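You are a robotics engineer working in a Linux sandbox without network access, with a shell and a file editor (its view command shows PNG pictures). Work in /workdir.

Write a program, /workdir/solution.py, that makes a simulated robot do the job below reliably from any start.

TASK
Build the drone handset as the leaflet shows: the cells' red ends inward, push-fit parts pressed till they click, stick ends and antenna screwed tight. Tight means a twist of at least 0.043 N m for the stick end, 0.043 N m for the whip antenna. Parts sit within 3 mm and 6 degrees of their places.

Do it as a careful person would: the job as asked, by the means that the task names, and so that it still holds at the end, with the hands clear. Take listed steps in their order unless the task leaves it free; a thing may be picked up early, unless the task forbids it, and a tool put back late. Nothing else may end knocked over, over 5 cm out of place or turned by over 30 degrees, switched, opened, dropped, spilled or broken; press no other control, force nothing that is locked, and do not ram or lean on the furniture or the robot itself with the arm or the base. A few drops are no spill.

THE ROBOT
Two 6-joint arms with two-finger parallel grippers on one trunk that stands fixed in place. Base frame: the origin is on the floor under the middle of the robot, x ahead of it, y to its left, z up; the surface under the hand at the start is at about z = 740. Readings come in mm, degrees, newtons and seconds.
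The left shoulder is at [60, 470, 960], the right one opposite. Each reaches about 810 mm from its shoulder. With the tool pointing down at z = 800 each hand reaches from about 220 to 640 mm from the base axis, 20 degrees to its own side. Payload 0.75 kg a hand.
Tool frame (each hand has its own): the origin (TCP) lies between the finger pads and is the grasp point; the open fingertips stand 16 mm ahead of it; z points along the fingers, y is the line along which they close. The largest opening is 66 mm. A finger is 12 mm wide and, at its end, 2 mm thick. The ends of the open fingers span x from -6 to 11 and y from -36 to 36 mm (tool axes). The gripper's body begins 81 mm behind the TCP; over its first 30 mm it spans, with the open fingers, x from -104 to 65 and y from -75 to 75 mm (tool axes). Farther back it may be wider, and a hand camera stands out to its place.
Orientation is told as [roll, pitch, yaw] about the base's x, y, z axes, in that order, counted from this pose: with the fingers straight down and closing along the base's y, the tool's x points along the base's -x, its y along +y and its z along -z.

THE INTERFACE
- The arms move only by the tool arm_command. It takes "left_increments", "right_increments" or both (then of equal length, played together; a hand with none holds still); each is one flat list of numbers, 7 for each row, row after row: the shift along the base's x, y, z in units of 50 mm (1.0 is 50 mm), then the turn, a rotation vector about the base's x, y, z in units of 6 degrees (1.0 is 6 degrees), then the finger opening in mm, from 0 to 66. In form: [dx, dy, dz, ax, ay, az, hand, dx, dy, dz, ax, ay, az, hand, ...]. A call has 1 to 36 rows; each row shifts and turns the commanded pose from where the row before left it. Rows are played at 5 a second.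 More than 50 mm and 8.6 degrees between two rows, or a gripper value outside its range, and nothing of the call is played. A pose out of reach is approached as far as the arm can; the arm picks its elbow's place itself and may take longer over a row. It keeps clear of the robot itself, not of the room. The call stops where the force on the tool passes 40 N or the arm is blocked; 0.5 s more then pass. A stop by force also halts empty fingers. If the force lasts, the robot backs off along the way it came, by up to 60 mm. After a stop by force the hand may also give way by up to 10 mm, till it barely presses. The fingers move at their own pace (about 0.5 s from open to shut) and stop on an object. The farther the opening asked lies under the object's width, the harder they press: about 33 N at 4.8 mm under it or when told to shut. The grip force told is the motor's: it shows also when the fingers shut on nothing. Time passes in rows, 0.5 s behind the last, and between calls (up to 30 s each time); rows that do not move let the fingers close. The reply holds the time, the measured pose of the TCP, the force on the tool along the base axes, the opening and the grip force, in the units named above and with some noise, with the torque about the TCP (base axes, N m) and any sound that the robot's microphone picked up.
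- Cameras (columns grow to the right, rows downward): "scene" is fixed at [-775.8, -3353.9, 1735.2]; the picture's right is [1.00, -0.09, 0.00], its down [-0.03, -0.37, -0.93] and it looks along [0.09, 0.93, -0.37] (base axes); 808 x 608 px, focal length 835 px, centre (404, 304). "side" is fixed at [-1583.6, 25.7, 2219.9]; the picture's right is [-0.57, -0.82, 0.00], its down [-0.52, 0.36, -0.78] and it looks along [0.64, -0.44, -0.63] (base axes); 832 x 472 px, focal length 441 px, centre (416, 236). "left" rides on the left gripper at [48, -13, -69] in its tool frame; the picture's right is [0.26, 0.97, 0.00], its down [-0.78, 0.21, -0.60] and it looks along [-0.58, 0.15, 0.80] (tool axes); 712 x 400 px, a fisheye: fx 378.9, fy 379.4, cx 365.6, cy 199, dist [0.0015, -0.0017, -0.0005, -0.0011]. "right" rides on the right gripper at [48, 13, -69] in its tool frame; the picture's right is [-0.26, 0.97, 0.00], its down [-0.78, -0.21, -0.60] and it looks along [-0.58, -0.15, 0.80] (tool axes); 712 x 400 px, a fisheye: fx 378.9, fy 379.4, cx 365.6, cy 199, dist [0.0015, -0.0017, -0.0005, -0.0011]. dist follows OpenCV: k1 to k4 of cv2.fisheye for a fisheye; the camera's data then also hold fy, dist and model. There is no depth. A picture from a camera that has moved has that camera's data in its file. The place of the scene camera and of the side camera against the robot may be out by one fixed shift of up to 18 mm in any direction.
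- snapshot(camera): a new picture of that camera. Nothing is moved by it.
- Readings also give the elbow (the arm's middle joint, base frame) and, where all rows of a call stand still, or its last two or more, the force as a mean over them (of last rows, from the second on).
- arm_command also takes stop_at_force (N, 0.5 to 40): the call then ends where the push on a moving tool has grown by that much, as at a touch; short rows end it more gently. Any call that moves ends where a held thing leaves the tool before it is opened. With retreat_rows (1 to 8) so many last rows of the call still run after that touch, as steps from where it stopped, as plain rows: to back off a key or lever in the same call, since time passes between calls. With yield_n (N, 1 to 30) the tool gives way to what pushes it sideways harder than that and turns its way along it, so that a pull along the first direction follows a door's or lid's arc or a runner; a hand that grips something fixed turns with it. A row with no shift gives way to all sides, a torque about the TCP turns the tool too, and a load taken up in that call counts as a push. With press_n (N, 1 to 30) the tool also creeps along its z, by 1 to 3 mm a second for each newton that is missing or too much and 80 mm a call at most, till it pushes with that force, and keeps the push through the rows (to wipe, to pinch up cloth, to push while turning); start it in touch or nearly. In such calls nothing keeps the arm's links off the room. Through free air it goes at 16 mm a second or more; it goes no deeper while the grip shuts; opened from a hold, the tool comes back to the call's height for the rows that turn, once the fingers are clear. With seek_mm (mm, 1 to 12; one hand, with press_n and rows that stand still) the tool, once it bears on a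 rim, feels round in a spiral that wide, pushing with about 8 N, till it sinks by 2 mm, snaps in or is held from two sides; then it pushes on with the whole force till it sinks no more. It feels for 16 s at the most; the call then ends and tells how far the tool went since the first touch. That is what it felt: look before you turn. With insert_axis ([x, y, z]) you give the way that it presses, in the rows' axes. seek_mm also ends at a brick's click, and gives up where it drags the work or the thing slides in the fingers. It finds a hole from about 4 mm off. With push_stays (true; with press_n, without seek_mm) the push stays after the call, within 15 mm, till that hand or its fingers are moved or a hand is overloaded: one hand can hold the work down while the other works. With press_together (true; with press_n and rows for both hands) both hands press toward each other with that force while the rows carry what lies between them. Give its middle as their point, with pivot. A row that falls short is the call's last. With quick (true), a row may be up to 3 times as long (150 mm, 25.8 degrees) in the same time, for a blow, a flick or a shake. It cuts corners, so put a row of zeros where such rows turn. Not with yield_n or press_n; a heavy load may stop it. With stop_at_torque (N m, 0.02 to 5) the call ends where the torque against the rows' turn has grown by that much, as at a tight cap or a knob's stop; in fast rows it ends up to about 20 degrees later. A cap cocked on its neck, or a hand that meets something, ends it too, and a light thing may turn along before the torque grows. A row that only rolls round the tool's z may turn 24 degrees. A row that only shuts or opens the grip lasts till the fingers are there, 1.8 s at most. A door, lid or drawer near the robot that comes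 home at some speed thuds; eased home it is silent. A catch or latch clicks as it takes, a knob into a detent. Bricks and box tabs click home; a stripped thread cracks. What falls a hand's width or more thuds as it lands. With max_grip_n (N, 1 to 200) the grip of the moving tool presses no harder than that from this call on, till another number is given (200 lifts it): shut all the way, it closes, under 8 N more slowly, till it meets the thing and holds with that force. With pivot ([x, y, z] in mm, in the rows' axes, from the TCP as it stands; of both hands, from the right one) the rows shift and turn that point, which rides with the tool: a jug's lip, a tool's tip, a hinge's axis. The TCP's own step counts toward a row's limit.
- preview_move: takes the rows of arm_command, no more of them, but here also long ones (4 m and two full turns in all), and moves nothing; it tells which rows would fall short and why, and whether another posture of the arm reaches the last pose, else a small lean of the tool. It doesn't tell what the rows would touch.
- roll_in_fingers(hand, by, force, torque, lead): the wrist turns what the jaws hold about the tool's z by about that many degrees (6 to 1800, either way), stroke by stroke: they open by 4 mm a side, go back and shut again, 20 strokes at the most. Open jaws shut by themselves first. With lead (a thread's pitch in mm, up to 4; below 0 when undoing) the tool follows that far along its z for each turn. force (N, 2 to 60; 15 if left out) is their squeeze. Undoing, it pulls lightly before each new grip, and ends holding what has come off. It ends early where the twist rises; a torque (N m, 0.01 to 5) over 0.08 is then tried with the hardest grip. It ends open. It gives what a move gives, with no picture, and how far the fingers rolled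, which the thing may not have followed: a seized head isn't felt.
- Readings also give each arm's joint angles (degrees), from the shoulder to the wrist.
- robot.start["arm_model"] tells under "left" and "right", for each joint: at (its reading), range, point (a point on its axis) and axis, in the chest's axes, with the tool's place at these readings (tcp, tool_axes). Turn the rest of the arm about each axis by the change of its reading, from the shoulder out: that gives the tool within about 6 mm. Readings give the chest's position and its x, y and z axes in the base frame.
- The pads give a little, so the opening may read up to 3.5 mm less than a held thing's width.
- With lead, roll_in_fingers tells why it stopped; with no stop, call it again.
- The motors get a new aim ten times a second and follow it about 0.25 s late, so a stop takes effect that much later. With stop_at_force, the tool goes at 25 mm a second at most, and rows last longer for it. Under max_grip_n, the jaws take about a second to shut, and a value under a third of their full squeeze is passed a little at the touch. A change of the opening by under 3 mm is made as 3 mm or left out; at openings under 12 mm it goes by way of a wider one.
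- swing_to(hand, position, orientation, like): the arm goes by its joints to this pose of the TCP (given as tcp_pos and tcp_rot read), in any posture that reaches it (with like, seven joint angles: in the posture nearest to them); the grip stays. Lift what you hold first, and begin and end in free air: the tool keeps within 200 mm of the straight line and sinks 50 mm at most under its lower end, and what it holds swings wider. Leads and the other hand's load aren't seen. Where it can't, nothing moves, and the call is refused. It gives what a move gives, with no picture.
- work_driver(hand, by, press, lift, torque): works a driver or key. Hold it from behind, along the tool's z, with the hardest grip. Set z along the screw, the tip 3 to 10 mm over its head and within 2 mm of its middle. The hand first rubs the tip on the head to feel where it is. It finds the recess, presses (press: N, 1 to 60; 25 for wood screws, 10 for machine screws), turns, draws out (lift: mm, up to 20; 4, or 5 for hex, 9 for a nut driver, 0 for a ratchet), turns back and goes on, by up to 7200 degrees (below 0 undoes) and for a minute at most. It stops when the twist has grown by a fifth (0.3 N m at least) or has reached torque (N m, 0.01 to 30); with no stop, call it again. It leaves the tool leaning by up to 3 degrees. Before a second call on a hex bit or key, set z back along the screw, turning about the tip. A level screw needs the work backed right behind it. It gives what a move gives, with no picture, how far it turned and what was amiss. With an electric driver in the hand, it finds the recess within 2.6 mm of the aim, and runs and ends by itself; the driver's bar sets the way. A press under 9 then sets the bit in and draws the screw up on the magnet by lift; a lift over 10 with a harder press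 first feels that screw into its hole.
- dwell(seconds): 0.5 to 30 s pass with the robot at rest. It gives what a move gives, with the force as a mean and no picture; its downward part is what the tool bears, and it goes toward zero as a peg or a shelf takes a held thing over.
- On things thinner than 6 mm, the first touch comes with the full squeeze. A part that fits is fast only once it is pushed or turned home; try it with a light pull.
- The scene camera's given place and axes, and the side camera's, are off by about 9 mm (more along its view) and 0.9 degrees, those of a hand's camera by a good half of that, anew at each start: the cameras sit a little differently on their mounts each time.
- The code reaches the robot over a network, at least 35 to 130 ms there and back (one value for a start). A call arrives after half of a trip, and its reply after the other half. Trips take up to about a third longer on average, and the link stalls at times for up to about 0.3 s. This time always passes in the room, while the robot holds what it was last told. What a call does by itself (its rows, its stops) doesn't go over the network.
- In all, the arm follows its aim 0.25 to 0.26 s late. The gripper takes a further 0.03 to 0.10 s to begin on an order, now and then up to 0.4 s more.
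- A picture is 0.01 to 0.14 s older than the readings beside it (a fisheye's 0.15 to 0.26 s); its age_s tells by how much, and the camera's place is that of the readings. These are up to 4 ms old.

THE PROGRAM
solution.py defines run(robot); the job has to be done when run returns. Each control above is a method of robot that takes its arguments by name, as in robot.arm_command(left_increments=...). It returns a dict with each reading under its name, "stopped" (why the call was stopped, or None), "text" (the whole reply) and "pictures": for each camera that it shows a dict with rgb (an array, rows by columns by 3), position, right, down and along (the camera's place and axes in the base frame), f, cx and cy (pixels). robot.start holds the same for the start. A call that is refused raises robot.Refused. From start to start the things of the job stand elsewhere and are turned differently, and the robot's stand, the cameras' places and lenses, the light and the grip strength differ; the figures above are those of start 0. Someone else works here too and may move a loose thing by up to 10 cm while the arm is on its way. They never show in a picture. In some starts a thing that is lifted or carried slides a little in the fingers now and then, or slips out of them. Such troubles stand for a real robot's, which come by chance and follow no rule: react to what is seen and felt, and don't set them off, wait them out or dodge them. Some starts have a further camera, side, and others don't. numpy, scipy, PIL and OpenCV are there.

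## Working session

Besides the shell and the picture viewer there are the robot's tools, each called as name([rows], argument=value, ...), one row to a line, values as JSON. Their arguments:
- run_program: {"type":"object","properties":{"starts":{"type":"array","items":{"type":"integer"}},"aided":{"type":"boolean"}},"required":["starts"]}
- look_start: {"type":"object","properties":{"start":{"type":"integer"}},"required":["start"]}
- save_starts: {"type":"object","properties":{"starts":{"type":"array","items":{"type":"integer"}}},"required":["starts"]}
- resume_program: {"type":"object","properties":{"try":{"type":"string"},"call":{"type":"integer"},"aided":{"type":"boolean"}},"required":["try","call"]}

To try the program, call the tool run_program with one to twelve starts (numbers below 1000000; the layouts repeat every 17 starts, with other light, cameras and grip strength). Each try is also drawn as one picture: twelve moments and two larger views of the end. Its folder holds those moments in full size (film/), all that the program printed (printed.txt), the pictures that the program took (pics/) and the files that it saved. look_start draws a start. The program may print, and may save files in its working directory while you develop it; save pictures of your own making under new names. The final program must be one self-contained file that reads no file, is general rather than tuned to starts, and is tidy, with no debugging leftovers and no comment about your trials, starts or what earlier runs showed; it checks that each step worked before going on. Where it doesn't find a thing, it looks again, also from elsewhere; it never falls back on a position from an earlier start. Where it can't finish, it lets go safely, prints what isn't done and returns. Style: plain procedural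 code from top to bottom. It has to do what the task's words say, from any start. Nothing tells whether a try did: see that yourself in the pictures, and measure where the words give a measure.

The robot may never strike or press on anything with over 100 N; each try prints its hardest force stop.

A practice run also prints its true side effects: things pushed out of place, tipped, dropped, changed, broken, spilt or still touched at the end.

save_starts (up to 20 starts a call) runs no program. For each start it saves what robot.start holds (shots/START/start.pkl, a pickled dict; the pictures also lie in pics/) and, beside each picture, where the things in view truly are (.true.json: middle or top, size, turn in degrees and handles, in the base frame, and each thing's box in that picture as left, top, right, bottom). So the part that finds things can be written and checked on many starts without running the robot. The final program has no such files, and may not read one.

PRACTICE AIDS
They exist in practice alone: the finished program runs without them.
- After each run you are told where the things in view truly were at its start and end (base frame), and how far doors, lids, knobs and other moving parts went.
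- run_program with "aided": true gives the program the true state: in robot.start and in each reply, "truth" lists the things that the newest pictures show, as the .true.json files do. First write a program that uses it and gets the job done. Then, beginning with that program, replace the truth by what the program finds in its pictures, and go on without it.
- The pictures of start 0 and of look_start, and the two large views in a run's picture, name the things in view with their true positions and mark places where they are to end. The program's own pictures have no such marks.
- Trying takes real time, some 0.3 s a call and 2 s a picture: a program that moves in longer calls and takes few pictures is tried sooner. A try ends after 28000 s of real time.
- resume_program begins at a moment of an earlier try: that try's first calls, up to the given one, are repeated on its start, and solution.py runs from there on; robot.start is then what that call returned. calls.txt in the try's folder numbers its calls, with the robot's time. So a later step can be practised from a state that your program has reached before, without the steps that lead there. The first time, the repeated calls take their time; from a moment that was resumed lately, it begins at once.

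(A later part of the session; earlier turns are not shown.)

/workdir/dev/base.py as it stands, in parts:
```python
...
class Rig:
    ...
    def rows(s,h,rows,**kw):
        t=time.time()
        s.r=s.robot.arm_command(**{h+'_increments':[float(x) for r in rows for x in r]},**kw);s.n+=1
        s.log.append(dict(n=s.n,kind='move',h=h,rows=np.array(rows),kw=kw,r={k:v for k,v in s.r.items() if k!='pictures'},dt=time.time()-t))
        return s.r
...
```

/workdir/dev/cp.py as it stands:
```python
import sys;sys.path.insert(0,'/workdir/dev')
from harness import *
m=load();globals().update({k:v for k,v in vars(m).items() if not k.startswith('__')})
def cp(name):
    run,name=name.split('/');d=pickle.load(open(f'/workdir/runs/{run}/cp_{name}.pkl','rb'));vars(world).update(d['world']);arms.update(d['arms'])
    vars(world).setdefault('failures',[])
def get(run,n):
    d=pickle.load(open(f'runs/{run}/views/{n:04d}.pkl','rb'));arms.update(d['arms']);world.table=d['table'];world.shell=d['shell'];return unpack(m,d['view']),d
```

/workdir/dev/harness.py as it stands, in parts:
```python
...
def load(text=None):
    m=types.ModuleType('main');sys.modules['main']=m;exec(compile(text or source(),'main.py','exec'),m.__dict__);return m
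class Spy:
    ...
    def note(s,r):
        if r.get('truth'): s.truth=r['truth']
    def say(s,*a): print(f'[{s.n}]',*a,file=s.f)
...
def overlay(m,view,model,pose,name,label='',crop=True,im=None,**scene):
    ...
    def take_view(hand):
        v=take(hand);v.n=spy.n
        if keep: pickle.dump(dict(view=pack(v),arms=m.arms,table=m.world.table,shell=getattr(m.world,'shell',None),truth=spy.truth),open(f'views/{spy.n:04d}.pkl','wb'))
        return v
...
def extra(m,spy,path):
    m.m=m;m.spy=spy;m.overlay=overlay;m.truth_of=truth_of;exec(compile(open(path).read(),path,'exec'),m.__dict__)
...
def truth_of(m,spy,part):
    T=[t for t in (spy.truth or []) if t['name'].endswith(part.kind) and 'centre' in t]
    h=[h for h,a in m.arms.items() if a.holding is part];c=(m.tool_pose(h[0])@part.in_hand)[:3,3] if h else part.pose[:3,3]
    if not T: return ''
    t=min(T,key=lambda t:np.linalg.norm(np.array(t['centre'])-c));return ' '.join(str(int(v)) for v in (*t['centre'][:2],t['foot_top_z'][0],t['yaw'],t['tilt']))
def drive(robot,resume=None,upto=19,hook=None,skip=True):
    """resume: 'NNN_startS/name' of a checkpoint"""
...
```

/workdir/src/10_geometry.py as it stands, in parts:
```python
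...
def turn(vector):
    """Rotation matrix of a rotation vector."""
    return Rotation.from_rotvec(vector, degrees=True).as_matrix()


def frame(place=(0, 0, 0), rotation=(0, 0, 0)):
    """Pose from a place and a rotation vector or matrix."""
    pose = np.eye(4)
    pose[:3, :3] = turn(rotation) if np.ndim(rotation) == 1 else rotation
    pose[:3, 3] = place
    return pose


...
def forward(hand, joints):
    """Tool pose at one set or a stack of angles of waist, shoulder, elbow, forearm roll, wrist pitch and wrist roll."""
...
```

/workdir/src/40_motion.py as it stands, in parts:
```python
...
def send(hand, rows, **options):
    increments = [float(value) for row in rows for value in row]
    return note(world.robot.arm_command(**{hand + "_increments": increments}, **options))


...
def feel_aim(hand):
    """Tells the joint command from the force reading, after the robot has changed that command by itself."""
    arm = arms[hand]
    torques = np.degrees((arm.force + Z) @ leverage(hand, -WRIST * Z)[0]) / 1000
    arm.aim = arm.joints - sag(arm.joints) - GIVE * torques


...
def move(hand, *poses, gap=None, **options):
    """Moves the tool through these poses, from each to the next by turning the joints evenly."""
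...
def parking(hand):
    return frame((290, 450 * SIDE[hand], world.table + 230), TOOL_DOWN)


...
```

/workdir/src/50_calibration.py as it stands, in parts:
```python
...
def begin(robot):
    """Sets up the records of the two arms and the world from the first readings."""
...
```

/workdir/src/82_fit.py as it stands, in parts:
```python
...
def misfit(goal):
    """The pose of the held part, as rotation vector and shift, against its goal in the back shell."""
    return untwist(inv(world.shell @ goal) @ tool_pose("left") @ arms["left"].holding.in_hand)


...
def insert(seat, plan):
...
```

resume_program(try="025_start7", call=126, aided=true)

```text
start 7: the program ran to its end; ended at 699 s after 334 calls; force stops 0; side effects: none; picture: runs/035_start7/film.png
truly, at the start (base frame, mm): main board middle [394.0, 436.0, 746.0], turned -144.0 degrees; round speaker middle [273.0, -37.0, 745.0], turned 30.0 degrees; round cell middle [320.0, 149.0, 749.0], turned -119.0 degrees; stick gimbal middle [317.0, 53.0, 763.0], turned -159.0 degrees; round cell middle [403.0, -203.0, 749.0], turned -37.0 degrees; stick gimbal middle [346.0, 259.0, 763.0], turned 135.0 degrees; radio module middle [325.0, -197.0, 747.0], turned 167.0 degrees; cooling fan middle [363.0, -24.0, 744.0], turned -95.0 degrees; display middle [435.0, -285.0, 750.0], turned 35.0 degrees; stick end middle [655.0, 151.0, 746.0], turned -162.0 degrees; trim knob middle [745.0, -260.0, 747.0], turned 111.0 degrees; stick end middle [622.0, -61.0, 746.0], turned 104.0 degrees; trim knob middle [324.0, -46.0, 747.0], turned 142.0 degrees; toggle switch middle [316.0, -290.0, 747.0], turned -22.0 degrees; toggle switch middle [551.0, -131.0, 749.0], turned 137.0 degrees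; toggle switch middle [543.0, -161.0, 749.0], turned -180.0 degrees
truly, at the end (base frame, mm): main board middle [394.0, 436.0, 746.0], turned -144.0 degrees; round speaker middle [415.0, 172.0, 751.0], turned -96.0 degrees; round cell middle [320.0, 149.0, 749.0], turned -119.0 degrees; stick gimbal middle [317.0, 53.0, 763.0], turned -159.0 degrees; round cell middle [403.0, -203.0, 749.0], turned -37.0 degrees; stick gimbal middle [426.0, 96.0, 769.0], turned 144.0 degrees; radio module middle [325.0, -197.0, 747.0], turned 167.0 degrees; cooling fan middle [363.0, -24.0, 744.0], turned -95.0 degrees; display middle [435.0, -285.0, 750.0], turned 35.0 degrees; stick end middle [655.0, 151.0, 746.0], turned -162.0 degrees; stick end middle [426.0, 96.0, 796.0], turned -79.0 degrees; trim knob middle [324.0, -46.0, 747.0], turned 142.0 degrees; toggle switch middle [316.0, -290.0, 747.0], turned -22.0 degrees; toggle switch middle [551.0, -131.0, 749.0], turned 137.0 degrees; toggle switch middle [543.0, -161.0, 749.0], turned -180.0 degrees; toggle switch middle [652.0, -235.0, 747.0], turned 153.0 degrees
{'arm_command': 451, 'snapshot': 99} calls 460 sim 698.8 real 617 fitted 4
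```

```bash
cd /workdir; grep -h "# S\|# enter\|# home\|TROUBLE\|# END" runs/035_start7/trace.txt | cut -c1-150 | head -190
```

```text
[126] # SEAT 6 speaker real 0
[139] # enter [-0.1 -0.2  0.1 -0.8 -0.7  5.7] 1.7 0.8 0
[140] # enter [-0.1 -0.2  0.  -0.7 -0.6  4.6] 0.6 3.9 0
[142] # enter [ 0.5 -0.6 -0.2  0.8  1.8  4.2] 0.2 2.8 1
[144] # enter [-0.3 -0.2  0.1 -0.9 -0.9  2.6] -1.4 0.0 2
[145] # enter [-0.4 -0.1  0.1 -1.2 -1.2  1.1] -2.9 0.0 2
[147] # home 0 [-0.4 -0.1  0.1 -0.9 -0.9  0.3]
[151] # SEAT 11 gimbal real 46
[164] # enter [-0.1  0.1 -0.   0.4  0.   8.2] 1.3 -2.1 0
[165] # enter [-0.1 -0.  -0.   0.8  0.3  6.5] -0.4 -1.2 0
[166] # enter [-0.  -0.   0.1  1.3  0.3  5.4] -1.5 -0.2 0
[167] # enter [-0.1  0.1  0.1  0.9 -0.   5. ] -1.9 1.1 0
[168] # enter [-0.   0.1  0.1  0.9  0.2  1.9] -5.0 -0.8 0
[171] # home 0 [-0.1  0.2  0.1  0.4 -0.6 -1. ]
[175] # SEAT 18 antenna real 87
[208] # enter [-0.2 -0.  -0.2 -1.2  0.3  9.5] 2.7 0.5 0
[209] # enter [-0.2  0.1 -0.3 -0.9  0.7  4.8] -2.0 -0.3 0
[210] # enter [-0.3  0.1 -0.2 -0.8  0.7  4.7] -2.1 1.2 0
[211] # enter [-0.3  0.1 -0.2 -0.8  0.7  4.6] -2.2 2.7 0
[213] # home 0 [-0.3  0.1 -0.2 -0.7  0.7  4.7]
[214] # S true start  [-0.28  0.12 -0.21 -0.7   0.72  4.67]
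[216] # S true relaxed  [-0.24  0.21 -0.21 -1.31  0.92  4.99]
[218] # S back z 823.4 q6 139.3 lag -0.65 M [0.08, 0.06, -0.12] F [-1.3, 0.6, 0.2] g 18.6 0.1
[220] # S 8 0 z 823.8 q6 74.3 lag 0.37 M [0.01, -0.14, 0.12] F [-6.4, 4.3, -0.3] g 11.4 5.8  
[221] # S 8 1 z 825.0 q6 8.4 lag 0.53 M [-0.06, -0.07, 0.15] F [-11.2, 7.9, 0.4] g 11.4 6.4  
[222] # S true   [-0.01  1.24  4.3  -2.68  0.79 10.24]
[223] # S 8 2 z 824.6 q6 -57.1 lag 0.96 M [-0.01, 0.09, 0.15] F [-0.8, 1.3, -0.2] g 11.4 6.4  
[224] # S 8 3 z 824.3 q6 -122.9 lag 1.12 M [0.08, 0.02, 0.12] F [-6.3, 3.2, 0.0] g 11.4 5.9  
[225] # S true   [  -1.87    1.19 -127.28   -1.07    2.64    9.63]
[228] # S back z 830.3 q6 139.2 lag -0.50 M [-0.08, -0.02, -0.09] F [-2.2, 1.7, 0.0] g 18.3 0.1
[230] # S 8 0 z 829.6 q6 75.4 lag 1.72 M [0.0, 0.08, 0.16] F [6.7, -3.8, 2.9] g 9.9 15.0  
[231] # S 8 1 z 829.5 q6 9.5 lag 1.70 M [0.04, 0.15, 0.19] F [9.4, -3.7, 3.7] g 9.9 15.0  
[232] # S true   [ 1.08 -0.34  5.17  8.61  8.47 14.77]
[233] # S 8 2 z 829.4 q6 -57.8 lag 0.32 M [0.28, -0.09, 0.11] F [8.5, -1.9, 2.2] g 9.9 14.6  
[234] # S 8 3 z 829.3 q6 -123.5 lag 0.70 M [-0.03, -0.26, 0.09] F [-3.8, 2.4, -0.1] g 9.9 15.1  
[235] # S true   [  -1.21   -0.08 -127.28    5.4     3.29   14.32]
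[238] # S back z 821.1 q6 140.9 lag 0.60 M [-0.11, 0.01, -0.08] F [-6.3, 4.7, -1.2] g 18.9 0.8
[240] # S 8 0 z 823.1 q6 75.6 lag 0.68 M [-0.01, -0.16, 0.08] F [-9.1, 6.7, -0.4] g 10.8 11.7  
[241] # S 8 1 z 824.7 q6 9.7 lag 0.66 M [-0.01, -0.16, 0.08] F [-10.5, 7.9, -1.0] g 11.1 10.8  
[242] # S true   [-0.15 -0.55  5.51  3.85  3.77  9.69]
[243] # S 8 2 z 825.7 q6 -55.8 lag 1.26 M [-0.09, -0.14, 0.14] F [-10.3, 7.8, -1.0] g 11.1 11.5  
[244] # S 8 3 z 825.8 q6 -121.3 lag 1.72 M [-0.07, 0.16, 0.12] F [-5.6, 4.8, -0.2] g 11.1 11.4  
[245] # S true   [   1.02    0.25 -126.09    7.18    6.03   10.91]
[248] # S back z 832.5 q6 138.9 lag -0.69 M [-0.07, 0.01, -0.2] F [5.9, -1.5, 2.0] g 18.9 0.1
[250] # S 8 0 z 832.2 q6 74.3 lag 0.81 M [0.02, 0.13, 0.12] F [4.7, -1.5, -0.1] g 0.0 16.5  
[251] # S 8 1 z 832.3 q6 8.6 lag 1.00 M [0.01, 0.14, 0.13] F [5.3, -3.3, 1.5] g 0.0 16.3  
[252] # S true   [ 0.84 -1.06  4.06 10.68  5.84 17.44]
[253] # S 8 2 z 829.5 q6 -57.5 lag 0.82 M [-0.05, -0.07, 0.11] F [2.9, -1.8, -0.6] g 0.0 16.0  
[254] # S 8 3 z 829.5 q6 -123.5 lag 0.81 M [-0.03, 0.11, 0.15] F [1.3, 0.5, 0.0] g 0.0 16.1  
[255] # S true   [   0.32    0.42 -128.02    8.08    5.61   14.62]
[258] # S back z 830.5 q6 139.8 lag -0.44 M [0.04, 0.07, -0.15] F [-3.1, 3.5, 0.2] g 18.0 0.0
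[260] # S 8 0 z 830.5 q6 74.9 lag 0.69 M [0.0, 0.06, 0.12] F [-6.7, 4.6, -0.5] g 0.0 16.6  
[261] # S 8 1 z 831.0 q6 9.2 lag 1.03 M [-0.09, -0.03, 0.13] F [0.1, 0.7, 0.5] g 0.0 16.6  
[262] # S true   [ 0.55 -1.43  4.61 11.18  4.04 16.04]
[263] # S 8 2 z 830.9 q6 -56.6 lag 1.19 M [-0.12, -0.01, 0.1] F [-2.1, 1.8, 0.4] g 0.0 17.1  
[264] # S 8 3 z 828.8 q6 -122.8 lag 0.92 M [0.0, -0.12, 0.12] F [4.4, -3.9, 0.1] g 0.0 16.2  
[265] # S true   [   0.99   -0.24 -127.26   11.32    5.15   13.78]
[268] # S back z 824.8 q6 139.8 lag -0.32 M [-0.11, -0.05, -0.07] F [-5.7, 5.0, -1.3] g 18.0 0.0
[270] # S 8 0 z 824.3 q6 76.0 lag 1.69 M [0.04, 0.1, 0.07] F [9.7, -7.5, -2.6] g 0.0 23.2  
[271] # S 8 1 z 821.2 q6 9.7 lag 1.46 M [0.06, 0.08, 0.08] F [11.6, -7.2, -2.4] g 0.0 23.6  
[272] # S true   [ 0.37 -3.15  4.85 14.3   5.73  6.08]
[273] # S 8 2 z 820.7 q6 -56.9 lag 0.68 M [-0.05, -0.08, 0.09] F [6.5, -4.3, -3.7] g 0.0 24.0  
[274] # S 8 3 z 821.6 q6 -123.7 lag -0.08 M [-0.01, -0.1, 0.11] F [-4.2, 2.3, -2.7] g 0.0 23.8  
[275] # S true   [   1.     -1.15 -128.08    8.41    3.17    6.42]
[278] # S back z 816.8 q6 139.5 lag -0.70 M [-0.09, -0.04, -0.08] F [-3.0, 1.4, -2.1] g 18.0 0.0
[280] # S 15 0 z 817.4 q6 75.0 lag 1.17 M [-0.02, 0.12, 0.11] F [0.8, -2.2, -1.7] g 0.0 18.3  
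[281] # S 15 1 z 817.7 q6 8.5 lag 0.70 M [-0.01, -0.11, 0.11] F [0.8, -1.8, -1.5] g 0.0 19.2  
[282] # S true   [-0.49 -1.42  4.09  4.29  1.11  2.56]
[283] # S 15 2 z 817.8 q6 -56.8 lag 1.34 M [0.0, 0.11, 0.11] F [3.6, -2.4, -1.2] g 0.0 18.5  
[284] # S 15 3 z 817.9 q6 -123.4 lag 0.69 M [-0.03, -0.03, 0.11] F [6.6, -5.3, -1.2] g 0.0 18.7  
[285] # S true   [   0.56   -1.49 -127.81    5.03    0.73    2.67]
[288] # S back z 818.1 q6 139.7 lag -0.54 M [0.02, 0.02, -0.09] F [0.8, -1.3, -2.0] g 18.0 0.0
[290] # S 33 0 z 818.6 q6 75.1 lag 0.91 M [0.03, 0.13, 0.09] F [3.8, -2.8, -1.2] g 0.0 23.7  
[291] # S 33 1 z 818.8 q6 9.1 lag 0.93 M [0.09, 0.04, 0.03] F [8.0, -5.8, -1.4] g 0.0 23.4  
[292] # S true   [-0.87 -2.19  4.65  7.2  -1.04  3.51]
[293] # S 33 2 z 818.7 q6 -56.9 lag 0.90 M [0.08, 0.05, 0.07] F [6.0, -4.9, -1.3] g 0.0 23.5  
[294] # S 33 3 z 818.7 q6 -122.8 lag 1.01 M [-0.06, 0.06, 0.1] F [3.8, -2.3, -2.0] g 0.0 24.2  
[295] # S true   [   0.65   -1.6  -127.21    5.01   -0.45    3.46]
[300] # SEAT 16 stick end real 288
[370] # enter [-0.1  0.2 -0.6 -0.7  0.7 12.5] 3.0 -2.9 0
[371] # enter [-0.4  0.3 -0.6 -0.8  0.4  5.5] -4.0 -0.1 0
[373] # home 0 [-0.4  0.2 -0.6 -0.2  0.3  4.1]
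[374] # S true start 424 97 788 -95 1 [-0.45  0.2  -0.64 -0.19  0.3   4.12]
[376] # S true relaxed 423 98 789 -95 1 [-0.54  0.31 -0.64 -0.79  0.05  4.33]
[378] # S back z 811.9 q6 139.3 lag -0.61 M [-0.09, -0.1, -0.1] F [1.2, -1.0, -1.7] g 19.8 0.0
[380] # S 8 0 z 813.3 q6 74.7 lag 0.76 M [-0.09, -0.05, 0.15] F [-7.9, 6.4, 0.0] g 12.3 10.3  
[381] # S 8 1 z 813.5 q6 8.9 lag 0.91 M [-0.09, 0.1, 0.16] F [-4.4, 3.6, -0.8] g 12.3 9.8  
[382] # S true  424 97 790 134 3 [ 0.16  0.5  47.31  0.1   0.35  7.42]
[383] # S 8 2 z 814.1 q6 -57.3 lag 0.80 M [0.03, 0.17, 0.16] F [0.7, -1.9, -0.3] g 12.3 9.2  
[384] # S 8 3 z 814.1 q6 -123.0 lag 0.93 M [0.01, 0.17, 0.13] F [2.4, -1.6, -1.2] g 12.3 9.1  
[385] # S true  425 96 791 2 2 [ -1.71  -0.12 -84.71   0.92   1.86   8.01]
[388] # S back z 819.0 q6 138.8 lag -1.29 M [0.12, -0.01, -0.15] F [5.4, -3.6, 1.2] g 20.4 0.0
[390] # S 8 0 z 818.6 q6 74.7 lag 0.74 M [-0.03, 0.12, 0.15] F [-3.9, 3.3, -0.2] g 12.3 8.3  
[391] # S 8 1 z 818.8 q6 8.7 lag 0.66 M [-0.14, -0.06, 0.09] F [-6.5, 5.1, -0.7] g 12.3 8.1  
[392] # S true  427 96 790 -131 6 [-0.15  0.49 47.46  1.19  2.11 12.7 ]
[393] # S 8 2 z 819.9 q6 -57.1 lag 0.87 M [0.04, 0.23, 0.15] F [1.3, -2.1, 1.2] g 12.3 8.1  
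[394] # S 8 3 z 819.8 q6 -123.1 lag 0.82 M [0.07, 0.18, 0.11] F [3.6, -6.1, 1.5] g 12.3 7.9  
[395] # S true  426 95 790 95 4 [ -1.63  -0.33 -84.56   2.98   3.89  13.69]
[398] # S back z 825.2 q6 138.9 lag -1.27 M [0.03, -0.1, -0.17] F [-4.7, 4.5, 1.0] g 20.4 0.0
[400] # S 8 0 z 824.6 q6 75.1 lag 1.03 M [-0.05, 0.06, 0.13] F [-1.2, 1.0, 1.7] g 0.0 23.5  
[401] # S 8 1 z 824.6 q6 9.2 lag 1.16 M [0.06, -0.02, 0.08] F [4.6, -4.3, -0.1] g 0.0 23.6  
[402] # S true  423 97 787 95 0 [ 0.67 -0.65 47.76  5.69  8.08 18.44]
[403] # S 8 2 z 822.4 q6 -57.2 lag 0.74 M [0.11, 0.0, 0.09] F [4.4, -6.6, -1.4] g 0.0 23.7  
[404] # S 8 3 z 821.6 q6 -123.6 lag 0.36 M [0.04, 0.1, 0.12] F [6.0, -6.4, -0.7] g 0.0 23.4  
[405] # S true  423 98 787 93 0 [ -0.8   -0.73 -84.88   5.9    5.53  15.33]
[408] # S back z 817.4 q6 139.8 lag -0.43 M [-0.07, -0.03, -0.08] F [-3.6, 4.5, -1.6] g 20.1 0.1
[410] # S 8 0 z 818.3 q6 74.9 lag 0.73 M [0.1, 0.14, 0.13] F [2.9, -3.4, 0.5] g 12.6 6.6  
[411] # S 8 1 z 819.4 q6 8.8 lag 0.58 M [0.15, 0.04, 0.09] F [3.9, -4.9, 0.2] g 12.3 5.7  
[412] # S true  428 95 791 -41 5 [ 0.28 -1.22 47.65  5.3   6.38 13.05]
[413] # S 8 2 z 819.7 q6 -56.9 lag 0.93 M [-0.01, 0.2, 0.14] F [-3.8, 2.0, -0.2] g 12.3 5.7  
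[414] # S 8 3 z 820.1 q6 -122.9 lag 0.86 M [-0.07, -0.04, 0.08] F [-5.2, 4.8, -1.8] g 12.3 6.4  
[415] # S true  431 95 791 -177 6 [ -0.83  -0.48 -84.29   4.28   5.34  13.87]
[418] # S back z 821.1 q6 139.5 lag -0.80 M [0.08, 0.02, -0.13] F [0.5, -0.1, -0.7] g 20.4 0.0
[420] # S 8 0 z 821.4 q6 75.2 lag 0.87 M [-0.16, -0.01, 0.17] F [-4.4, 3.5, -0.1] g 12.0 8.2  
[421] # S 8 1 z 823.2 q6 9.2 lag 0.91 M [0.01, 0.12, 0.14] F [-5.1, 3.9, -0.1] g 12.0 7.4  
[422] # S true  430 94 789 52 5 [ 0.18 -0.3  47.95  3.76  4.97 17.  ]
[423] # S 8 2 z 823.4 q6 -56.8 lag 0.87 M [-0.06, 0.04, 0.11] F [0.2, -1.5, -0.8] g 12.0 8.2  
[424] # S 8 3 z 823.4 q6 -122.6 lag 1.06 M [0.02, 0.1, 0.14] F [1.0, -2.4, -0.6] g 12.0 8.0  
[425] # S true  428 93 789 -80 4 [ -0.88  -0.7  -83.86   4.94   5.54  17.13]
[428] # S back z 824.7 q6 139.4 lag -0.67 M [-0.04, -0.11, -0.09] F [-3.6, 3.3, -1.9] g 20.1 0.0
[430] # S 8 0 z 825.1 q6 74.9 lag 0.85 M [-0.03, -0.11, 0.07] F [0.0, -1.2, -1.1] g 0.0 5.1  
[431] # S 8 1 z 825.2 q6 8.9 lag 0.82 M [0.02, 0.07, 0.1] F [1.9, -2.6, -0.3] g 0.0 5.5  
[432] # S true  426 96 786 -79 0 [ 0.13 -0.74 47.74  5.51  6.03 18.92]
[433] # S 8 2 z 825.3 q6 -56.9 lag 1.06 M [0.03, 0.08, 0.1] F [2.2, -2.7, -1.1] g 0.0 5.1  
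[434] # S 8 3 z 824.9 q6 -122.7 lag 1.18 M [-0.12, -0.02, 0.15] F [-2.8, 1.4, -1.7] g 0.0 5.3  
[435] # S true  426 96 786 -79 0 [ -0.96  -0.77 -83.84   5.04   6.27  18.64]
[438] # S back z 831.2 q6 138.9 lag -0.96 M [0.13, -0.01, -0.15] F [-0.8, 1.4, 1.2] g 20.1 0.0
[440] # S 15 0 z 829.7 q6 74.5 lag 0.62 M [0.09, 0.04, 0.08] F [5.1, -4.8, 0.6] g 0.0 0.0  
[441] # S 15 1 z 828.8 q6 8.6 lag 0.73 M [0.02, 0.03, 0.11] F [3.3, -2.2, 0.4] g 0.0 0.1  
[442] # S true  426 96 786 -79 0 [-0.23 -0.65 47.79  6.95  8.13 22.52]
[443] # S 15 2 z 828.6 q6 -57.5 lag 0.61 M [0.02, -0.05, 0.06] F [4.4, -5.2, 0.0] g 0.0 0.0  
[444] # S 15 3 z 828.3 q6 -123.7 lag 0.39 M [0.01, 0.03, 0.14] F [2.8, -3.2, 0.3] g 0.0 0.1  
[445] # S true  426 96 786 -79 0 [ -1.1   -1.49 -84.39   7.76   7.17  21.94]
[448] # S back z 821.8 q6 140.0 lag -0.21 M [0.0, 0.08, -0.06] F [-1.7, 2.0, -2.1] g 20.1 0.0
[450] # S 33 0 z 823.1 q6 75.3 lag 1.06 M [-0.05, 0.04, 0.11] F [-0.3, 0.0, -1.8] g 0.0 23.4  
[451] # S 33 1 z 824.4 q6 9.2 lag 0.98 M [-0.09, -0.03, 0.11] F [-6.9, 6.3, 0.0] g 0.0 23.4  
[452] # S true  426 96 786 -79 0 [-0.2  -1.02 48.81  4.31 10.51 18.06]
[453] # S 33 2 z 825.2 q6 -56.7 lag 1.01 M [-0.02, -0.07, 0.08] F [-1.0, 1.1, -1.0] g 0.0 23.7  
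[454] # S 33 3 z 825.2 q6 -122.6 lag 1.24 M [-0.06, -0.09, 0.06] F [-0.8, 0.7, -1.6] g 0.0 23.5  
[455] # S true  426 96 786 -79 0 [ -0.32  -0.77 -83.15   4.66  12.96  18.93]
```

```bash
cd /workdir && cat > dev/screw3.py <<'E'
def st(r): return f"q6 {r['left_joint angles'][6]} M {r['left_moment']} F {r.get('left_mean force',r['left_ft_force'])} g {r['left_finger_gap']} "+' / '.join(l for l in r['text'].split('\n') if not l.startswith(('time','left','right','chest','stops so')))
def screw_tight(seat,goal):
    arm=arms['left'];part=arm.holding
    def look(tag=''):
        v=take_view('left');overlay(m,v,MODELS[part.kind],inv(arm.mount)@part.in_hand,f'dbg/{spy.n:04d}_screw.jpg',str(spy.n));spy.say('# S    true',tag,truth_of(m,spy,part),misfit(goal))
    look('start')
    seq=[(180,8,None),(360,8,None),(360,8,.08),(360,8,.05),(720,8,None),(720,8,.08),(360,15,.08),(360,15,.12),(360,15,.18),(360,15,.26),(360,15,.4)]
    for by,force,torque in seq:
        kw=dict(torque=torque) if torque else {}
        r=note(world.robot.roll_in_fingers(hand='left',by=by,force=force,lead=1,**kw));spy.say('# S',by,force,torque,st(r))
        arm.opening=arm.gap;feel_aim('left');look()
        if 'crack' in r['text'] or 'nothing' in r['text']: break
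E
cat > solution.py <<'E'
import sys;sys.path.insert(0,'/workdir/dev')
from harness import *
def hook(m,spy): spy.cap=1700;extra(m,spy,'/workdir/dev/screw3.py')
def run(robot): drive(robot,'025_start7/shell',[11,16,18],hook)
E
```

```text
(no output)
```

resume_program(try="025_start7", call=126, aided=true)

```text
start 7: the program ran to its end; ended at 658 s after 149 calls; force stops 0; side effects: tx cell0 on the floor; picture: runs/036_start7/film.png
truly, at the start (base frame, mm): main board middle [394.0, 436.0, 746.0], turned -144.0 degrees; round speaker middle [273.0, -37.0, 745.0], turned 30.0 degrees; round cell middle [320.0, 149.0, 749.0], turned -119.0 degrees; stick gimbal middle [317.0, 53.0, 763.0], turned -159.0 degrees; round cell middle [403.0, -203.0, 749.0], turned -37.0 degrees; stick gimbal middle [346.0, 259.0, 763.0], turned 135.0 degrees; radio module middle [325.0, -197.0, 747.0], turned 167.0 degrees; cooling fan middle [363.0, -24.0, 744.0], turned -95.0 degrees; display middle [435.0, -285.0, 750.0], turned 35.0 degrees; stick end middle [655.0, 151.0, 746.0], turned -162.0 degrees; trim knob middle [745.0, -260.0, 747.0], turned 111.0 degrees; stick end middle [622.0, -61.0, 746.0], turned 104.0 degrees; trim knob middle [324.0, -46.0, 747.0], turned 142.0 degrees; toggle switch middle [316.0, -290.0, 747.0], turned -22.0 degrees; toggle switch middle [551.0, -131.0, 749.0], turned 137.0 degrees; toggle switch middle [543.0, -161.0, 749.0], turned -180.0 degrees
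truly, at the end (base frame, mm): main board middle [394.0, 436.0, 746.0], turned -144.0 degrees; round speaker middle [273.0, -37.0, 745.0], turned 30.0 degrees; round cell middle [223.0, 198.0, 9.0], turned -146.0 degrees; stick gimbal middle [317.0, 53.0, 763.0], turned -159.0 degrees; round cell middle [403.0, -203.0, 749.0], turned -37.0 degrees; stick gimbal middle [436.0, 92.0, 769.0], turned -157.0 degrees; radio module middle [325.0, -197.0, 747.0], turned 167.0 degrees; cooling fan middle [363.0, -24.0, 744.0], turned -95.0 degrees; display middle [435.0, -285.0, 750.0], turned 35.0 degrees; stick end middle [599.0, -39.0, 746.0], turned 117.0 degrees; trim knob middle [324.0, -46.0, 747.0], turned 142.0 degrees; toggle switch middle [316.0, -290.0, 747.0], turned -22.0 degrees; toggle switch middle [551.0, -131.0, 749.0], turned 137.0 degrees; toggle switch middle [543.0, -161.0, 749.0], turned -180.0 degrees; toggle switch middle [652.0, -235.0, 747.0], turned 153.0 degrees; handset front shell middle [567.0, 347.0, 755.0], turned -101.0 degrees
Trying again: the stick end is not where it was
{'arm_command': 223, 'snapshot': 51, 'roll_in_fingers': 146} calls 275 sim 657.8 real 482 fitted 3
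```

```bash
cd /workdir; grep -h "# S\|# enter\|# home\|TROUBLE\|# END" runs/036_start7/trace.txt | cut -c1-250 | head -90
```

```text
[126] # SEAT 11 gimbal real 0
[141] # enter [-0.2 -0.4  0.2  0.5  0.2  7.9] 1.0 0.0 0
[142] # enter [-0.1 -0.4  0.2 -0.5 -0.6  6.4] -0.5 0.7 0
[143] # enter [-0.1 -0.4  0.2 -0.5 -0.7  6.3] -0.6 1.3 0
[144] # enter [-0.1 -0.4  0.2 -0.  -1.1  4.6] -2.3 -0.1 0
[147] # home 0 [ 0.  -0.4  0.2 -0.3 -1.8  0. ]
[151] # SEAT 16 stick end real 43
[170] # TROUBLE the stick end is not where it was
[215] # enter [-0.   0.1 -0.2  0.2 -0.6  9.9] 0.4 -0.1 0
[216] # enter [-0.   0.1 -0.2 -0.  -0.6  9.4] -0.1 1.2 0
[217] # enter [-0.2  0.2 -0.1 -0.5 -0.6  6.5] -3.0 -0.6 0
[219] # home 0 [-0.1  0.  -0.1 -0.   0.2  5.6]
[220] # S    true start 435 97 788 -57 0 [-0.05  0.05 -0.12 -0.02  0.18  5.55]
[221] # S 180 8 None q6 -175.1 M [-0.18, -0.04, 0.13] F [-4.4, 4.3, 0.2] g 12.3 fingers rolled: 153.0 / strokes: 5 / stopped: the arm has no room for the strokes
[222] # S    true  434 98 788 153 1 [  -1.88    1.69 -174.8    -1.53   -2.05    6.  ]
[223] # S 360 8 None q6 -175.2 M [0.01, 0.1, -0.01] F [2.23, -1.23, 1.58] g 66.0 fingers rolled: 3.0 / strokes: 3
[224] # S    true  435 98 788 151 0 [  -2.84    2.89 -176.12    4.56   -0.95  -15.79]
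[225] # S 360 8 0.08 q6 -175.3 M [0.12, 0.04, 0.04] F [-0.78, 0.06, 1.96] g 0.0 fingers rolled: 0.0 / strokes: 0 / stopped: the grip shut on nothing
[226] # S    true  418 112 788 142 0 [  -2.52    2.59 -176.75    9.58   -6.02  -16.14]
[229] # SEAT 18 antenna real 339
[261] # enter [-0.2 -0.2  0.2 -0.5 -0.3  9. ] 2.2 -0.5 0
[262] # enter [ 0.1 -0.   0.2 -1.3  0.8  5.6] -1.2 -1.4 0
[263] # enter [ 0.1 -0.   0.2 -1.1  0.7  5.2] -1.6 1.6 0
[264] # enter [ 0.1 -0.   0.2 -1.   0.7  5.1] -1.7 2.3 0
[266] # enter [-0.3  0.1  0.2  0.3  0.   4.6] -2.2 2.0 1
[267] # enter [-0.2  0.2  0.2  0.4  0.   4.5] -2.3 5.7 1
[269] # home 0 [-0.1  0.3  0.2  0.2  0.   4.8]
[270] # S    true start  [-0.14  0.29  0.22  0.22  0.05  4.77]
[271] # S 180 8 None q6 -175.3 M [0.01, 0.06, 0.08] F [1.14, -1.52, 1.96] g 32.4 fingers rolled: 127.0 / strokes: 5 / stopped: the grip shut on nothing
[272] # S    true  479 159 781 129 0 [  -3.31    4.47 -172.31    0.52   -8.24  -17.25]
```

```bash
cd /workdir && W=330 ./tr 036_start7 217 227; W=330 ./tr 036_start7 269 272; python3 - <<'E'
import pickle
for l in pickle.load(open('/workdir/runs/036_start7/log.pkl','rb')):
    if l[0] in(219,221,223,269,271): print(l[0],l[3]['left_joint angles'],l[3]['time'])
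print([l for l in pickle.load(open('/workdir/runs/036_start7/log.pkl','rb')) if l[0]==221][0][3]['text'])
E
```

```text
[217] l 2 [430.3,90.3,809.4] [-2.8,-2.1,-44.8] F [-3.8,3.0,1.9] g 12.0 29.9 t 390.0 
[217] # enter [-0.2 0.2 -0.1 -0.5 -0.6 6.5] -3.0 -0.6 0
[218] l 6 {'press_n': 6,'insert_axis': [0.0,0.0,-1.0]} [431.4,89.5,808.4] [-2.8,-2.5,-44.8] F [-0.58,0.25,8.3] g 12.0 30.5 t 391.8 
[218] # pressed 6 0 [ 0.1 -0.1 -0.1 0.5 0.5 5.4]
[219] l 4 {'press_n': 1,'insert_axis': [0.0,0.0,-1.0]} [431.1,89.9,808.5] [-2.8,-2.3,-44.8] F [0.11,-0.59,6.06] g 12.0 30.4 t 393.1 
[219] # home 0 [-0.1 0. -0.1 -0. 0.2 5.6]
[220] # S true start 435 97 788 -57 0 [-0.05 0.05 -0.12 -0.02 0.18 5.55]
[221] roll l 0 {'by': 180,'force': 8,'lead': 1} [429.0,90.5,808.6] [1.6,1.5,140.4] F [-4.4,4.3,0.2] g 12.3 8.9 t 418.4 the arm has no room for the strokes fingers rolled: 153.0 / strokes: 5 / stopped: the arm has no room for the strokes
[221] # S 180 8 None q6 -175.1 M [-0.18,-0.04,0.13] F [-4.4,4.3,0.2] g 12.3 fingers rolled: 153.0 / strokes: 5 / stopped: the arm has no room for the strokes
[222] # S true 434 98 788 153 1 [ -1.88 1.69 -174.8 -1.53 -2.05 6. ]
[223] roll l 0 {'by': 360,'force': 8,'lead': 1} [429.5,84.6,786.5] [0.6,1.6,139.1] F [2.23,-1.23,1.58] g 66.0 0.0 t 483.9 fingers rolled: 3.0 / strokes: 3
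[223] # S 360 8 None q6 -175.2 M [0.01,0.1,-0.01] F [2.23,-1.23,1.58] g 66.0 fingers rolled: 3.0 / strokes: 3
[224] # S true 435 98 788 151 0 [ -2.84 2.89 -176.12 4.56 -0.95 -15.79]
[225] roll l 0 {'by': 360,'force': 8,'lead': 1,'torque': 0.08} [424.5,79.5,786.2] [0.9,1.6,138.5] F [-0.78,0.06,1.96] g 0.0 23.4 t 503.2 the grip shut on nothing fingers rolled: 0.0 / strokes: 0 / stopped: the grip shut on nothing
[225] # S 360 8 0.08 q6 -175.3 M [0.12,0.04,0.04] F [-0.78,0.06,1.96] g 0.0 fingers rolled: 0.0 / strokes: 0 / stopped: the grip shut on nothing
[226] # S true 418 112 788 142 0 [ -2.52 2.59 -176.75 9.58 -6.02 -16.14]
[227] l 5 [431.3,73.1,817.4] [1.0,5.0,138.4] F [0.6,-0.3,-4.6] g 0.0 23.7 t 504.9 
[269] l 4 {'press_n': 1,'insert_axis': [0.0,0.0,-1.0]} [476.6,151.1,820.5] [-2.9,-2.9,-40.0] F [-5.85,4.65,5.09] g 10.5 30.4 t 577.2 
[269] # home 0 [-0.1 0.3 0.2 0.2 0. 4.8]
[270] # S true start [-0.14 0.29 0.22 0.22 0.05 4.77]
[271] roll l 0 {'by': 180,'force': 8,'lead': 1} [474.3,141.2,797.8] [1.3,1.1,147.3] F [1.14,-1.52,1.96] g 32.4 5.6 t 654.9 the grip shut on nothing fingers rolled: 127.0 / strokes: 5 / stopped: the grip shut on nothing
[271] # S 180 8 None q6 -175.3 M [0.01,0.06,0.08] F [1.14,-1.52,1.96] g 32.4 fingers rolled: 127.0 / strokes: 5 / stopped: the grip shut on nothing
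[272] # S true 479 159 781 129 0 [ -3.31 4.47 -172.31 0.52 -8.24 -17.25]
219 [44.7, 43.9, 0.0, 71.0, 3.1, 62.8, -1.6] 393.1
221 [45.3, 44.0, 0.0, 70.8, 1.6, 63.5, -175.1] 418.4
223 [46.0, 47.0, 0.0, 69.7, 0.6, 61.6, -175.2] 483.9
269 [36.3, 41.4, 0.0, 73.4, 3.5, 62.5, -5.4] 577.2
271 [38.0, 45.2, 0.0, 70.7, 1.3, 62.8, -175.3] 654.9
time: 418.4
left_tcp_pos: [429.0, 90.5, 808.6]
left_tcp_rot: [1.6, 1.5, 140.4]
left_ft_force: [-4.4, 4.3, 0.2]
left_moment: [-0.18, -0.04, 0.13]
left_finger_gap: 12.3
left_grip_force: 8.9
left_joint angles: [45.3, 44.0, 0.0, 70.8, 1.6, 63.5, -175.1]
left_elbow: [236.9, 291.1, 1134.2]
right_tcp_pos: [293.0, -452.0, 969.0]
right_tcp_rot: [0.8, 0.7, 0.2]
right_ft_force: [-0.6, -0.6, 0.2]
right_moment: [-0.02, -0.02, 0.04]
right_finger_gap: 24.9
right_grip_force: 0.1
right_joint angles: [3.8, -20.5, 0.0, 128.5, 0.8, 72.7, 3.3]
right_elbow: [11.0, -473.0, 1262.0]
chest position: [-0.0, -0.1, 960.0]
chest axes: [[1.0, 0.0, 0.0], [0.0, 1.0, 0.0], [0.0, 0.0, 1.0]]
fingers rolled: 153.0
strokes: 5
stopped: the arm has no room for the strokes
```

View /workdir/runs/036_start7/film.png

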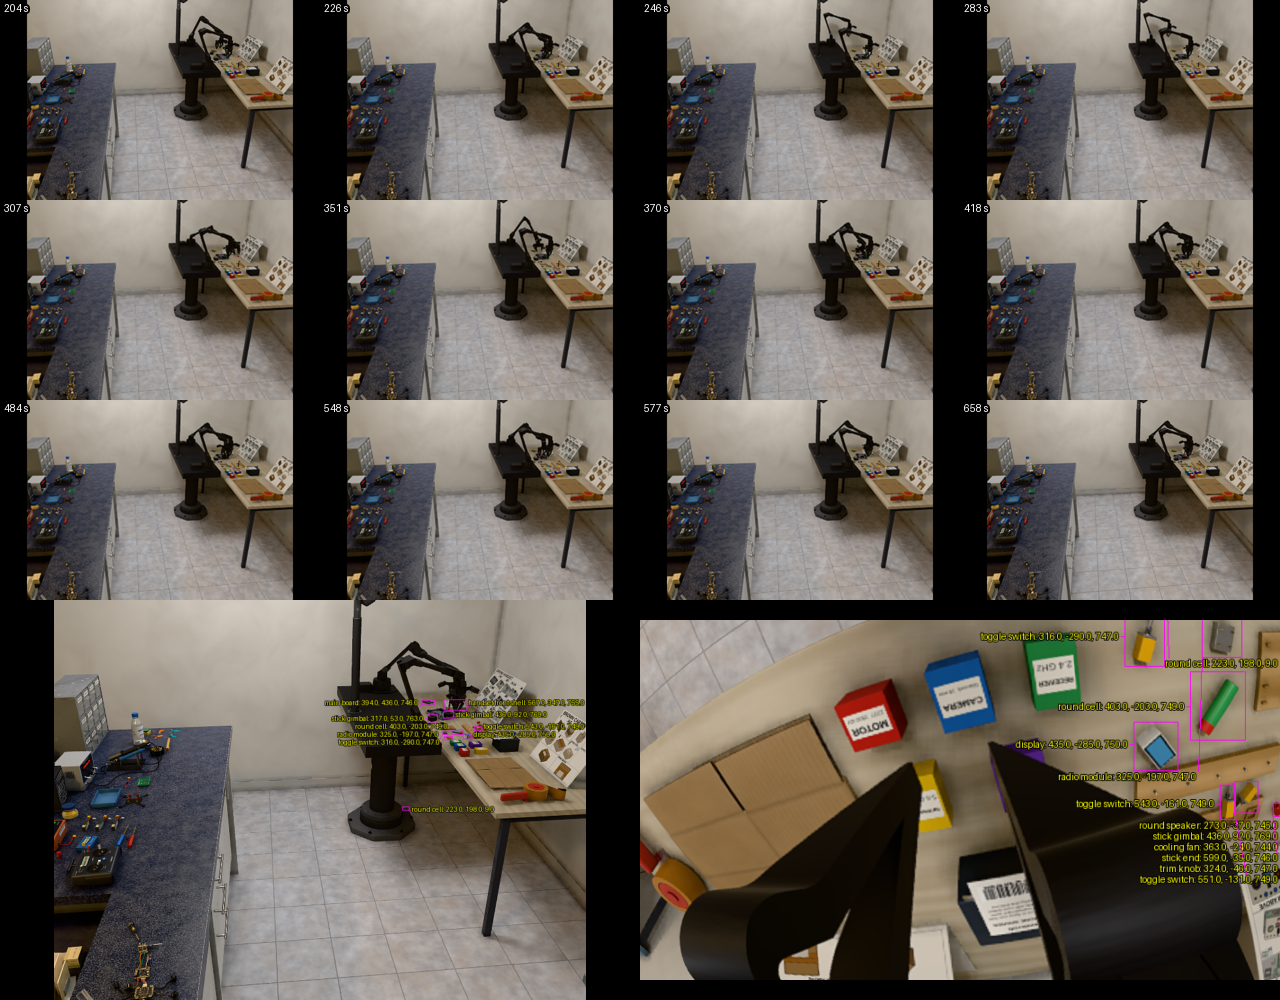

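```bash
cd /workdir && cat > dev/cone.py <<'E'
from cp import *
cp('025_start7/shell');world.clicks=0
L=pickle.load(open('runs/035_start7/log.pkl','rb'));arm=arms['left']
def felt(r):
    note(r);feel_aim('left');return forward('left',arm.aim)
prev=None;rows=[]
for n,name,kw,r in L:
    P=felt(r);inc=np.reshape(kw.get('left_increments',[0]*7),(-1,7))
    if prev is not None and norm(inc[0,3:6])>3:
        v=inc[:,3:6].sum(0)*6;R=turn(v);rows.append((n,norm(v),prev,P,R,r['left_finger_gap'],v))
    prev=P
for sel in (lambda n:215<n<300,lambda n:n>370):
    A=[];B=[];C=[]
    for n,th,P0,P1,R,g,v in rows:
        if sel(n) and (g<1 or g>15):
            # true = felt + d  (d fixed in base):  z1+d = R(z0+d)
            A.append((R-np.eye(3))[:2,:2]);B.append((P1[:3,2]-R@P0[:3,2])[:2]);C.append((n,th,(P1-P0)[:3,3]))
    A=np.array(A);B=np.degrees(np.array(B));d=np.linalg.lstsq(A.reshape(-1,2),B.ravel(),rcond=None)[0];res=B-A@d
    print('d',d,'raw',B.std(0),'res',res.std(0))
    for c,b,e in list(zip(C,B,res))[:22]: print(c[0],round(c[1]),b,e,c[2])
E
python3 dev/cone.py
```

```text
d [-0.05 -0.01] raw [0.16 0.22] res [0.16 0.22]
218 136 [0.03 0.14] [-0.06  0.16] [-0.91  0.29 -1.45]
228 263 [ 0.19 -0.27] [ 0.14 -0.32] [ 1.66 -1.58  3.53]
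238 264 [-0.15  0.33] [-0.2   0.27] [ 0.71  1.72 -0.19]
248 261 [-0.05  0.4 ] [-0.09  0.35] [-1.39 -0.52 -3.83]
250 66 [ 0.   -0.34] [-0.02 -0.38] [-2.42 -3.37  1.83]
251 66 [-0.    0.42] [-0.02  0.37] [ 0.72  3.   -3.66]
253 66 [ 0.13 -0.24] [ 0.11 -0.29] [ 1.35 -0.25  2.  ]
254 66 [-0.23  0.36] [-0.25  0.31] [-2.59 -2.37 -1.55]
258 264 [-0.35 -0.21] [-0.4  -0.27] [-1.4  -2.72  1.17]
260 66 [0.07 0.03] [ 0.05 -0.02] [-0.48 -1.03 -0.  ]
261 66 [0.31 0.14] [0.29 0.09] [-1.18 -0.76 -1.55]
263 66 [0.11 0.26] [0.09 0.21] [1.08 0.71 0.04]
264 66 [0.12 0.07] [0.1  0.02] [ 1.08  3.   -1.08]
268 263 [-0.17  0.04] [-0.22 -0.02] [ 1.03 -0.93  0.84]
270 66 [ 0.3  -0.14] [ 0.27 -0.19] [3.47 3.99 3.23]
271 66 [-0.15  0.4 ] [-0.17  0.35] [-3.37 -2.83 -3.91]
273 66 [ 0.06 -0.27] [ 0.04 -0.31] [ 0.41 -1.29  2.62]
274 66 [-0.01  0.09] [-0.03  0.04] [-0.13  0.95 -1.35]
278 264 [0.1  0.03] [ 0.06 -0.03] [-1.54 -2.78 -0.89]
280 66 [0.1  0.06] [0.08 0.01] [2.11 2.97 0.78]
281 66 [ 0.19 -0.03] [ 0.16 -0.08] [ 0.51 -0.83 -0.13]
283 66 [0.15 0.32] [0.13 0.27] [-1.55 -1.88 -0.66]
d [-0.06  0.03] raw [0.2  0.28] res [0.2  0.27]
378 179 [ 0.31 -0.33] [ 0.2  -0.28] [ 1.02 -1.44  2.75]
388 263 [-0.    0.08] [-0.09  0.05] [-2.98 -2.06 -2.43]
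398 263 [0.22 0.25] [0.13 0.22] [ 0.27 -0.55 -0.56]
400 66 [-0.08  0.22] [-0.14  0.18] [-0.28 -0.1  -1.99]
401 66 [ 0.11 -0.36] [ 0.05 -0.39] [ 0.2  -1.62  4.4 ]
403 66 [0.56 0.03] [ 0.51 -0.01] [2.49 2.27 0.77]
404 66 [0.25 0.25] [0.2  0.22] [-4.05 -1.96 -2.53]
408 264 [-0.17  0.38] [-0.26  0.35] [ 2.04  3.19 -1.27]
418 263 [-0.09  0.07] [-0.18  0.04] [-0.72  0.84 -0.67]
428 263 [ 0.25 -0.14] [ 0.16 -0.17] [ 2.06 -0.68  2.62]
430 66 [ 0.11 -0.2 ] [ 0.06 -0.24] [2.14 1.01 1.98]
431 66 [-0.01  0.25] [-0.07  0.21] [-1.56  0.72 -1.78]
433 66 [-0.02 -0.29] [-0.07 -0.33] [ 0.25 -0.74  2.  ]
434 66 [ 0.22 -0.16] [ 0.16 -0.19] [2.35 0.41 0.94]
438 263 [-0.12  0.12] [-0.2   0.09] [-0.11 -0.49 -1.47]
440 66 [-0.04 -0.27] [-0.1  -0.31] [0.26 1.04 0.25]
441 66 [0.04 0.15] [-0.02  0.11] [-0.33 -0.35 -0.58]
443 66 [ 0.   -0.01] [-0.06 -0.05] [2.76 1.97 0.87]
444 66 [-0.19  0.12] [-0.24  0.08] [-1.73 -0.99 -1.14]
448 264 [0.   0.43] [-0.08  0.4 ] [-0.05  1.49  0.66]
450 66 [-0.01 -0.46] [-0.07 -0.49] [1.88 0.12 2.28]
451 66 [-0.23  0.44] [-0.28  0.41] [-0.59  0.24 -3.1 ]
```

```bash
cd /workdir && cat > solution.py <<'E'
import sys;sys.path.insert(0,'/workdir/dev')
from harness import *
def run(robot):
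    m=load();spy=Spy(robot);m.begin(spy);arm=m.arms['left']
    m.move('right',m.parking('right'));m.move('left',m.frame((430,150,880),m.turn(-40*m.Z)@m.TOOL_DOWN))
    def roll(deg,per):
        n=int(np.ceil(abs(deg)/per));ax=m.forward('left',arm.aim)[:3,2];r=m.send('left',[[0,0,0,*(ax*deg/n/6),40]]*n);arm.aim=arm.aim+[0,0,0,0,0,deg];return r
    roll(-70-arm.joints[5],8)
    for per in (22,8,4,14,22,8):
        P=[];F=[]
        for k in range(10):
            r=roll(132*(-1)**k,per);P.append(r['left_tcp_pos']);F.append(r['left_ft_force'])
        P=np.array(P);F=np.array(F);print(per,'mean',P.mean(0),'sd',P.std(0),'F',F.mean(0),F.std(0),'z',P[:,2])
E
```

```text
(no output)
```

run_program(starts=[7])

```text
start 7: the program ran to its end; ended at 221 s after 63 calls; force stops 0; side effects: none; picture: runs/037_start7/film.png
truly, at the start (base frame, mm): main board middle [394.0, 436.0, 746.0], turned -144.0 degrees; round speaker middle [273.0, -37.0, 745.0], turned 30.0 degrees; round cell middle [320.0, 149.0, 749.0], turned -119.0 degrees; stick gimbal middle [317.0, 53.0, 763.0], turned -159.0 degrees; round cell middle [403.0, -203.0, 749.0], turned -37.0 degrees; stick gimbal middle [346.0, 259.0, 763.0], turned 135.0 degrees; radio module middle [325.0, -197.0, 747.0], turned 167.0 degrees; cooling fan middle [363.0, -24.0, 744.0], turned -95.0 degrees; display middle [435.0, -285.0, 750.0], turned 35.0 degrees; stick end middle [655.0, 151.0, 746.0], turned -162.0 degrees; trim knob middle [745.0, -260.0, 747.0], turned 111.0 degrees; stick end middle [622.0, -61.0, 746.0], turned 104.0 degrees; trim knob middle [324.0, -46.0, 747.0], turned 142.0 degrees; toggle switch middle [316.0, -290.0, 747.0], turned -22.0 degrees; toggle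 switch middle [551.0, -131.0, 749.0], turned 137.0 degrees; toggle switch middle [543.0, -161.0, 749.0], turned -180.0 degrees
truly, at the end (base frame, mm): main board middle [394.0, 436.0, 746.0], turned -144.0 degrees; round speaker middle [273.0, -37.0, 745.0], turned 30.0 degrees; round cell middle [320.0, 149.0, 749.0], turned -119.0 degrees; stick gimbal middle [317.0, 53.0, 763.0], turned -159.0 degrees; round cell middle [403.0, -203.0, 749.0], turned -37.0 degrees; stick gimbal middle [346.0, 259.0, 763.0], turned 135.0 degrees; radio module middle [325.0, -197.0, 747.0], turned 167.0 degrees; cooling fan middle [363.0, -24.0, 744.0], turned -95.0 degrees; display middle [435.0, -285.0, 750.0], turned 35.0 degrees; stick end middle [655.0, 151.0, 746.0], turned -162.0 degrees; trim knob middle [324.0, -46.0, 747.0], turned 142.0 degrees; toggle switch middle [316.0, -290.0, 747.0], turned -22.0 degrees; toggle switch middle [652.0, -235.0, 747.0], turned 153.0 degrees; handset front shell middle [567.0, 347.0, 755.0], turned -101.0 degrees; whip antenna middle [495.0, -284.0, 786.0], turned -90.0 degrees; handset back shell middle [460.0, 70.0, 763.0], turned -90.0 degrees
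22 mean [432.5  149.73 878.45] sd [0.52 0.47 0.26] F [-2.07  1.34  0.27] [1.79 1.57 0.48] z [878.2 878.7 878.9 878.6 878.7 878.5 878.4 878.3 878.1 878.1]
8 mean [432.59 150.34 877.  ] sd [0.54 0.57 0.54] F [-0.95  0.38  0.16] [2.14 2.23 0.64] z [877.4 877.9 877.3 877.  877.1 877.1 876.7 877.2 875.8 876.5]
4 mean [432.8  150.51 876.74] sd [0.67 0.4  0.36] F [-0.5   0.65  0.09] [2.37 2.3  0.58] z [877.1 877.  876.7 877.3 876.6 876.8 876.3 876.  876.8 876.8]
14 mean [432.97 150.85 876.45] sd [0.61 0.39 0.42] F [-0.61  0.4   0.03] [2.67 2.71 0.61] z [876.3 876.8 876.7 876.2 876.5 877.  877.1 875.9 875.8 876.2]
22 mean [432.57 151.02 875.88] sd [0.85 0.75 0.34] F [-0.69  0.64 -0.18] [4.56 4.16 0.79] z [876.  876.5 875.7 876.5 875.5 875.7 875.5 875.7 875.8 875.9]
8 mean [432.89 150.52 876.43] sd [0.81 0.63 0.4 ] F [ 0.6  -0.4  -0.18] [3.01 2.8  0.93] z [876.2 876.7 875.5 876.6 876.3 876.9 876.9 876.7 876.3 876.2]
```

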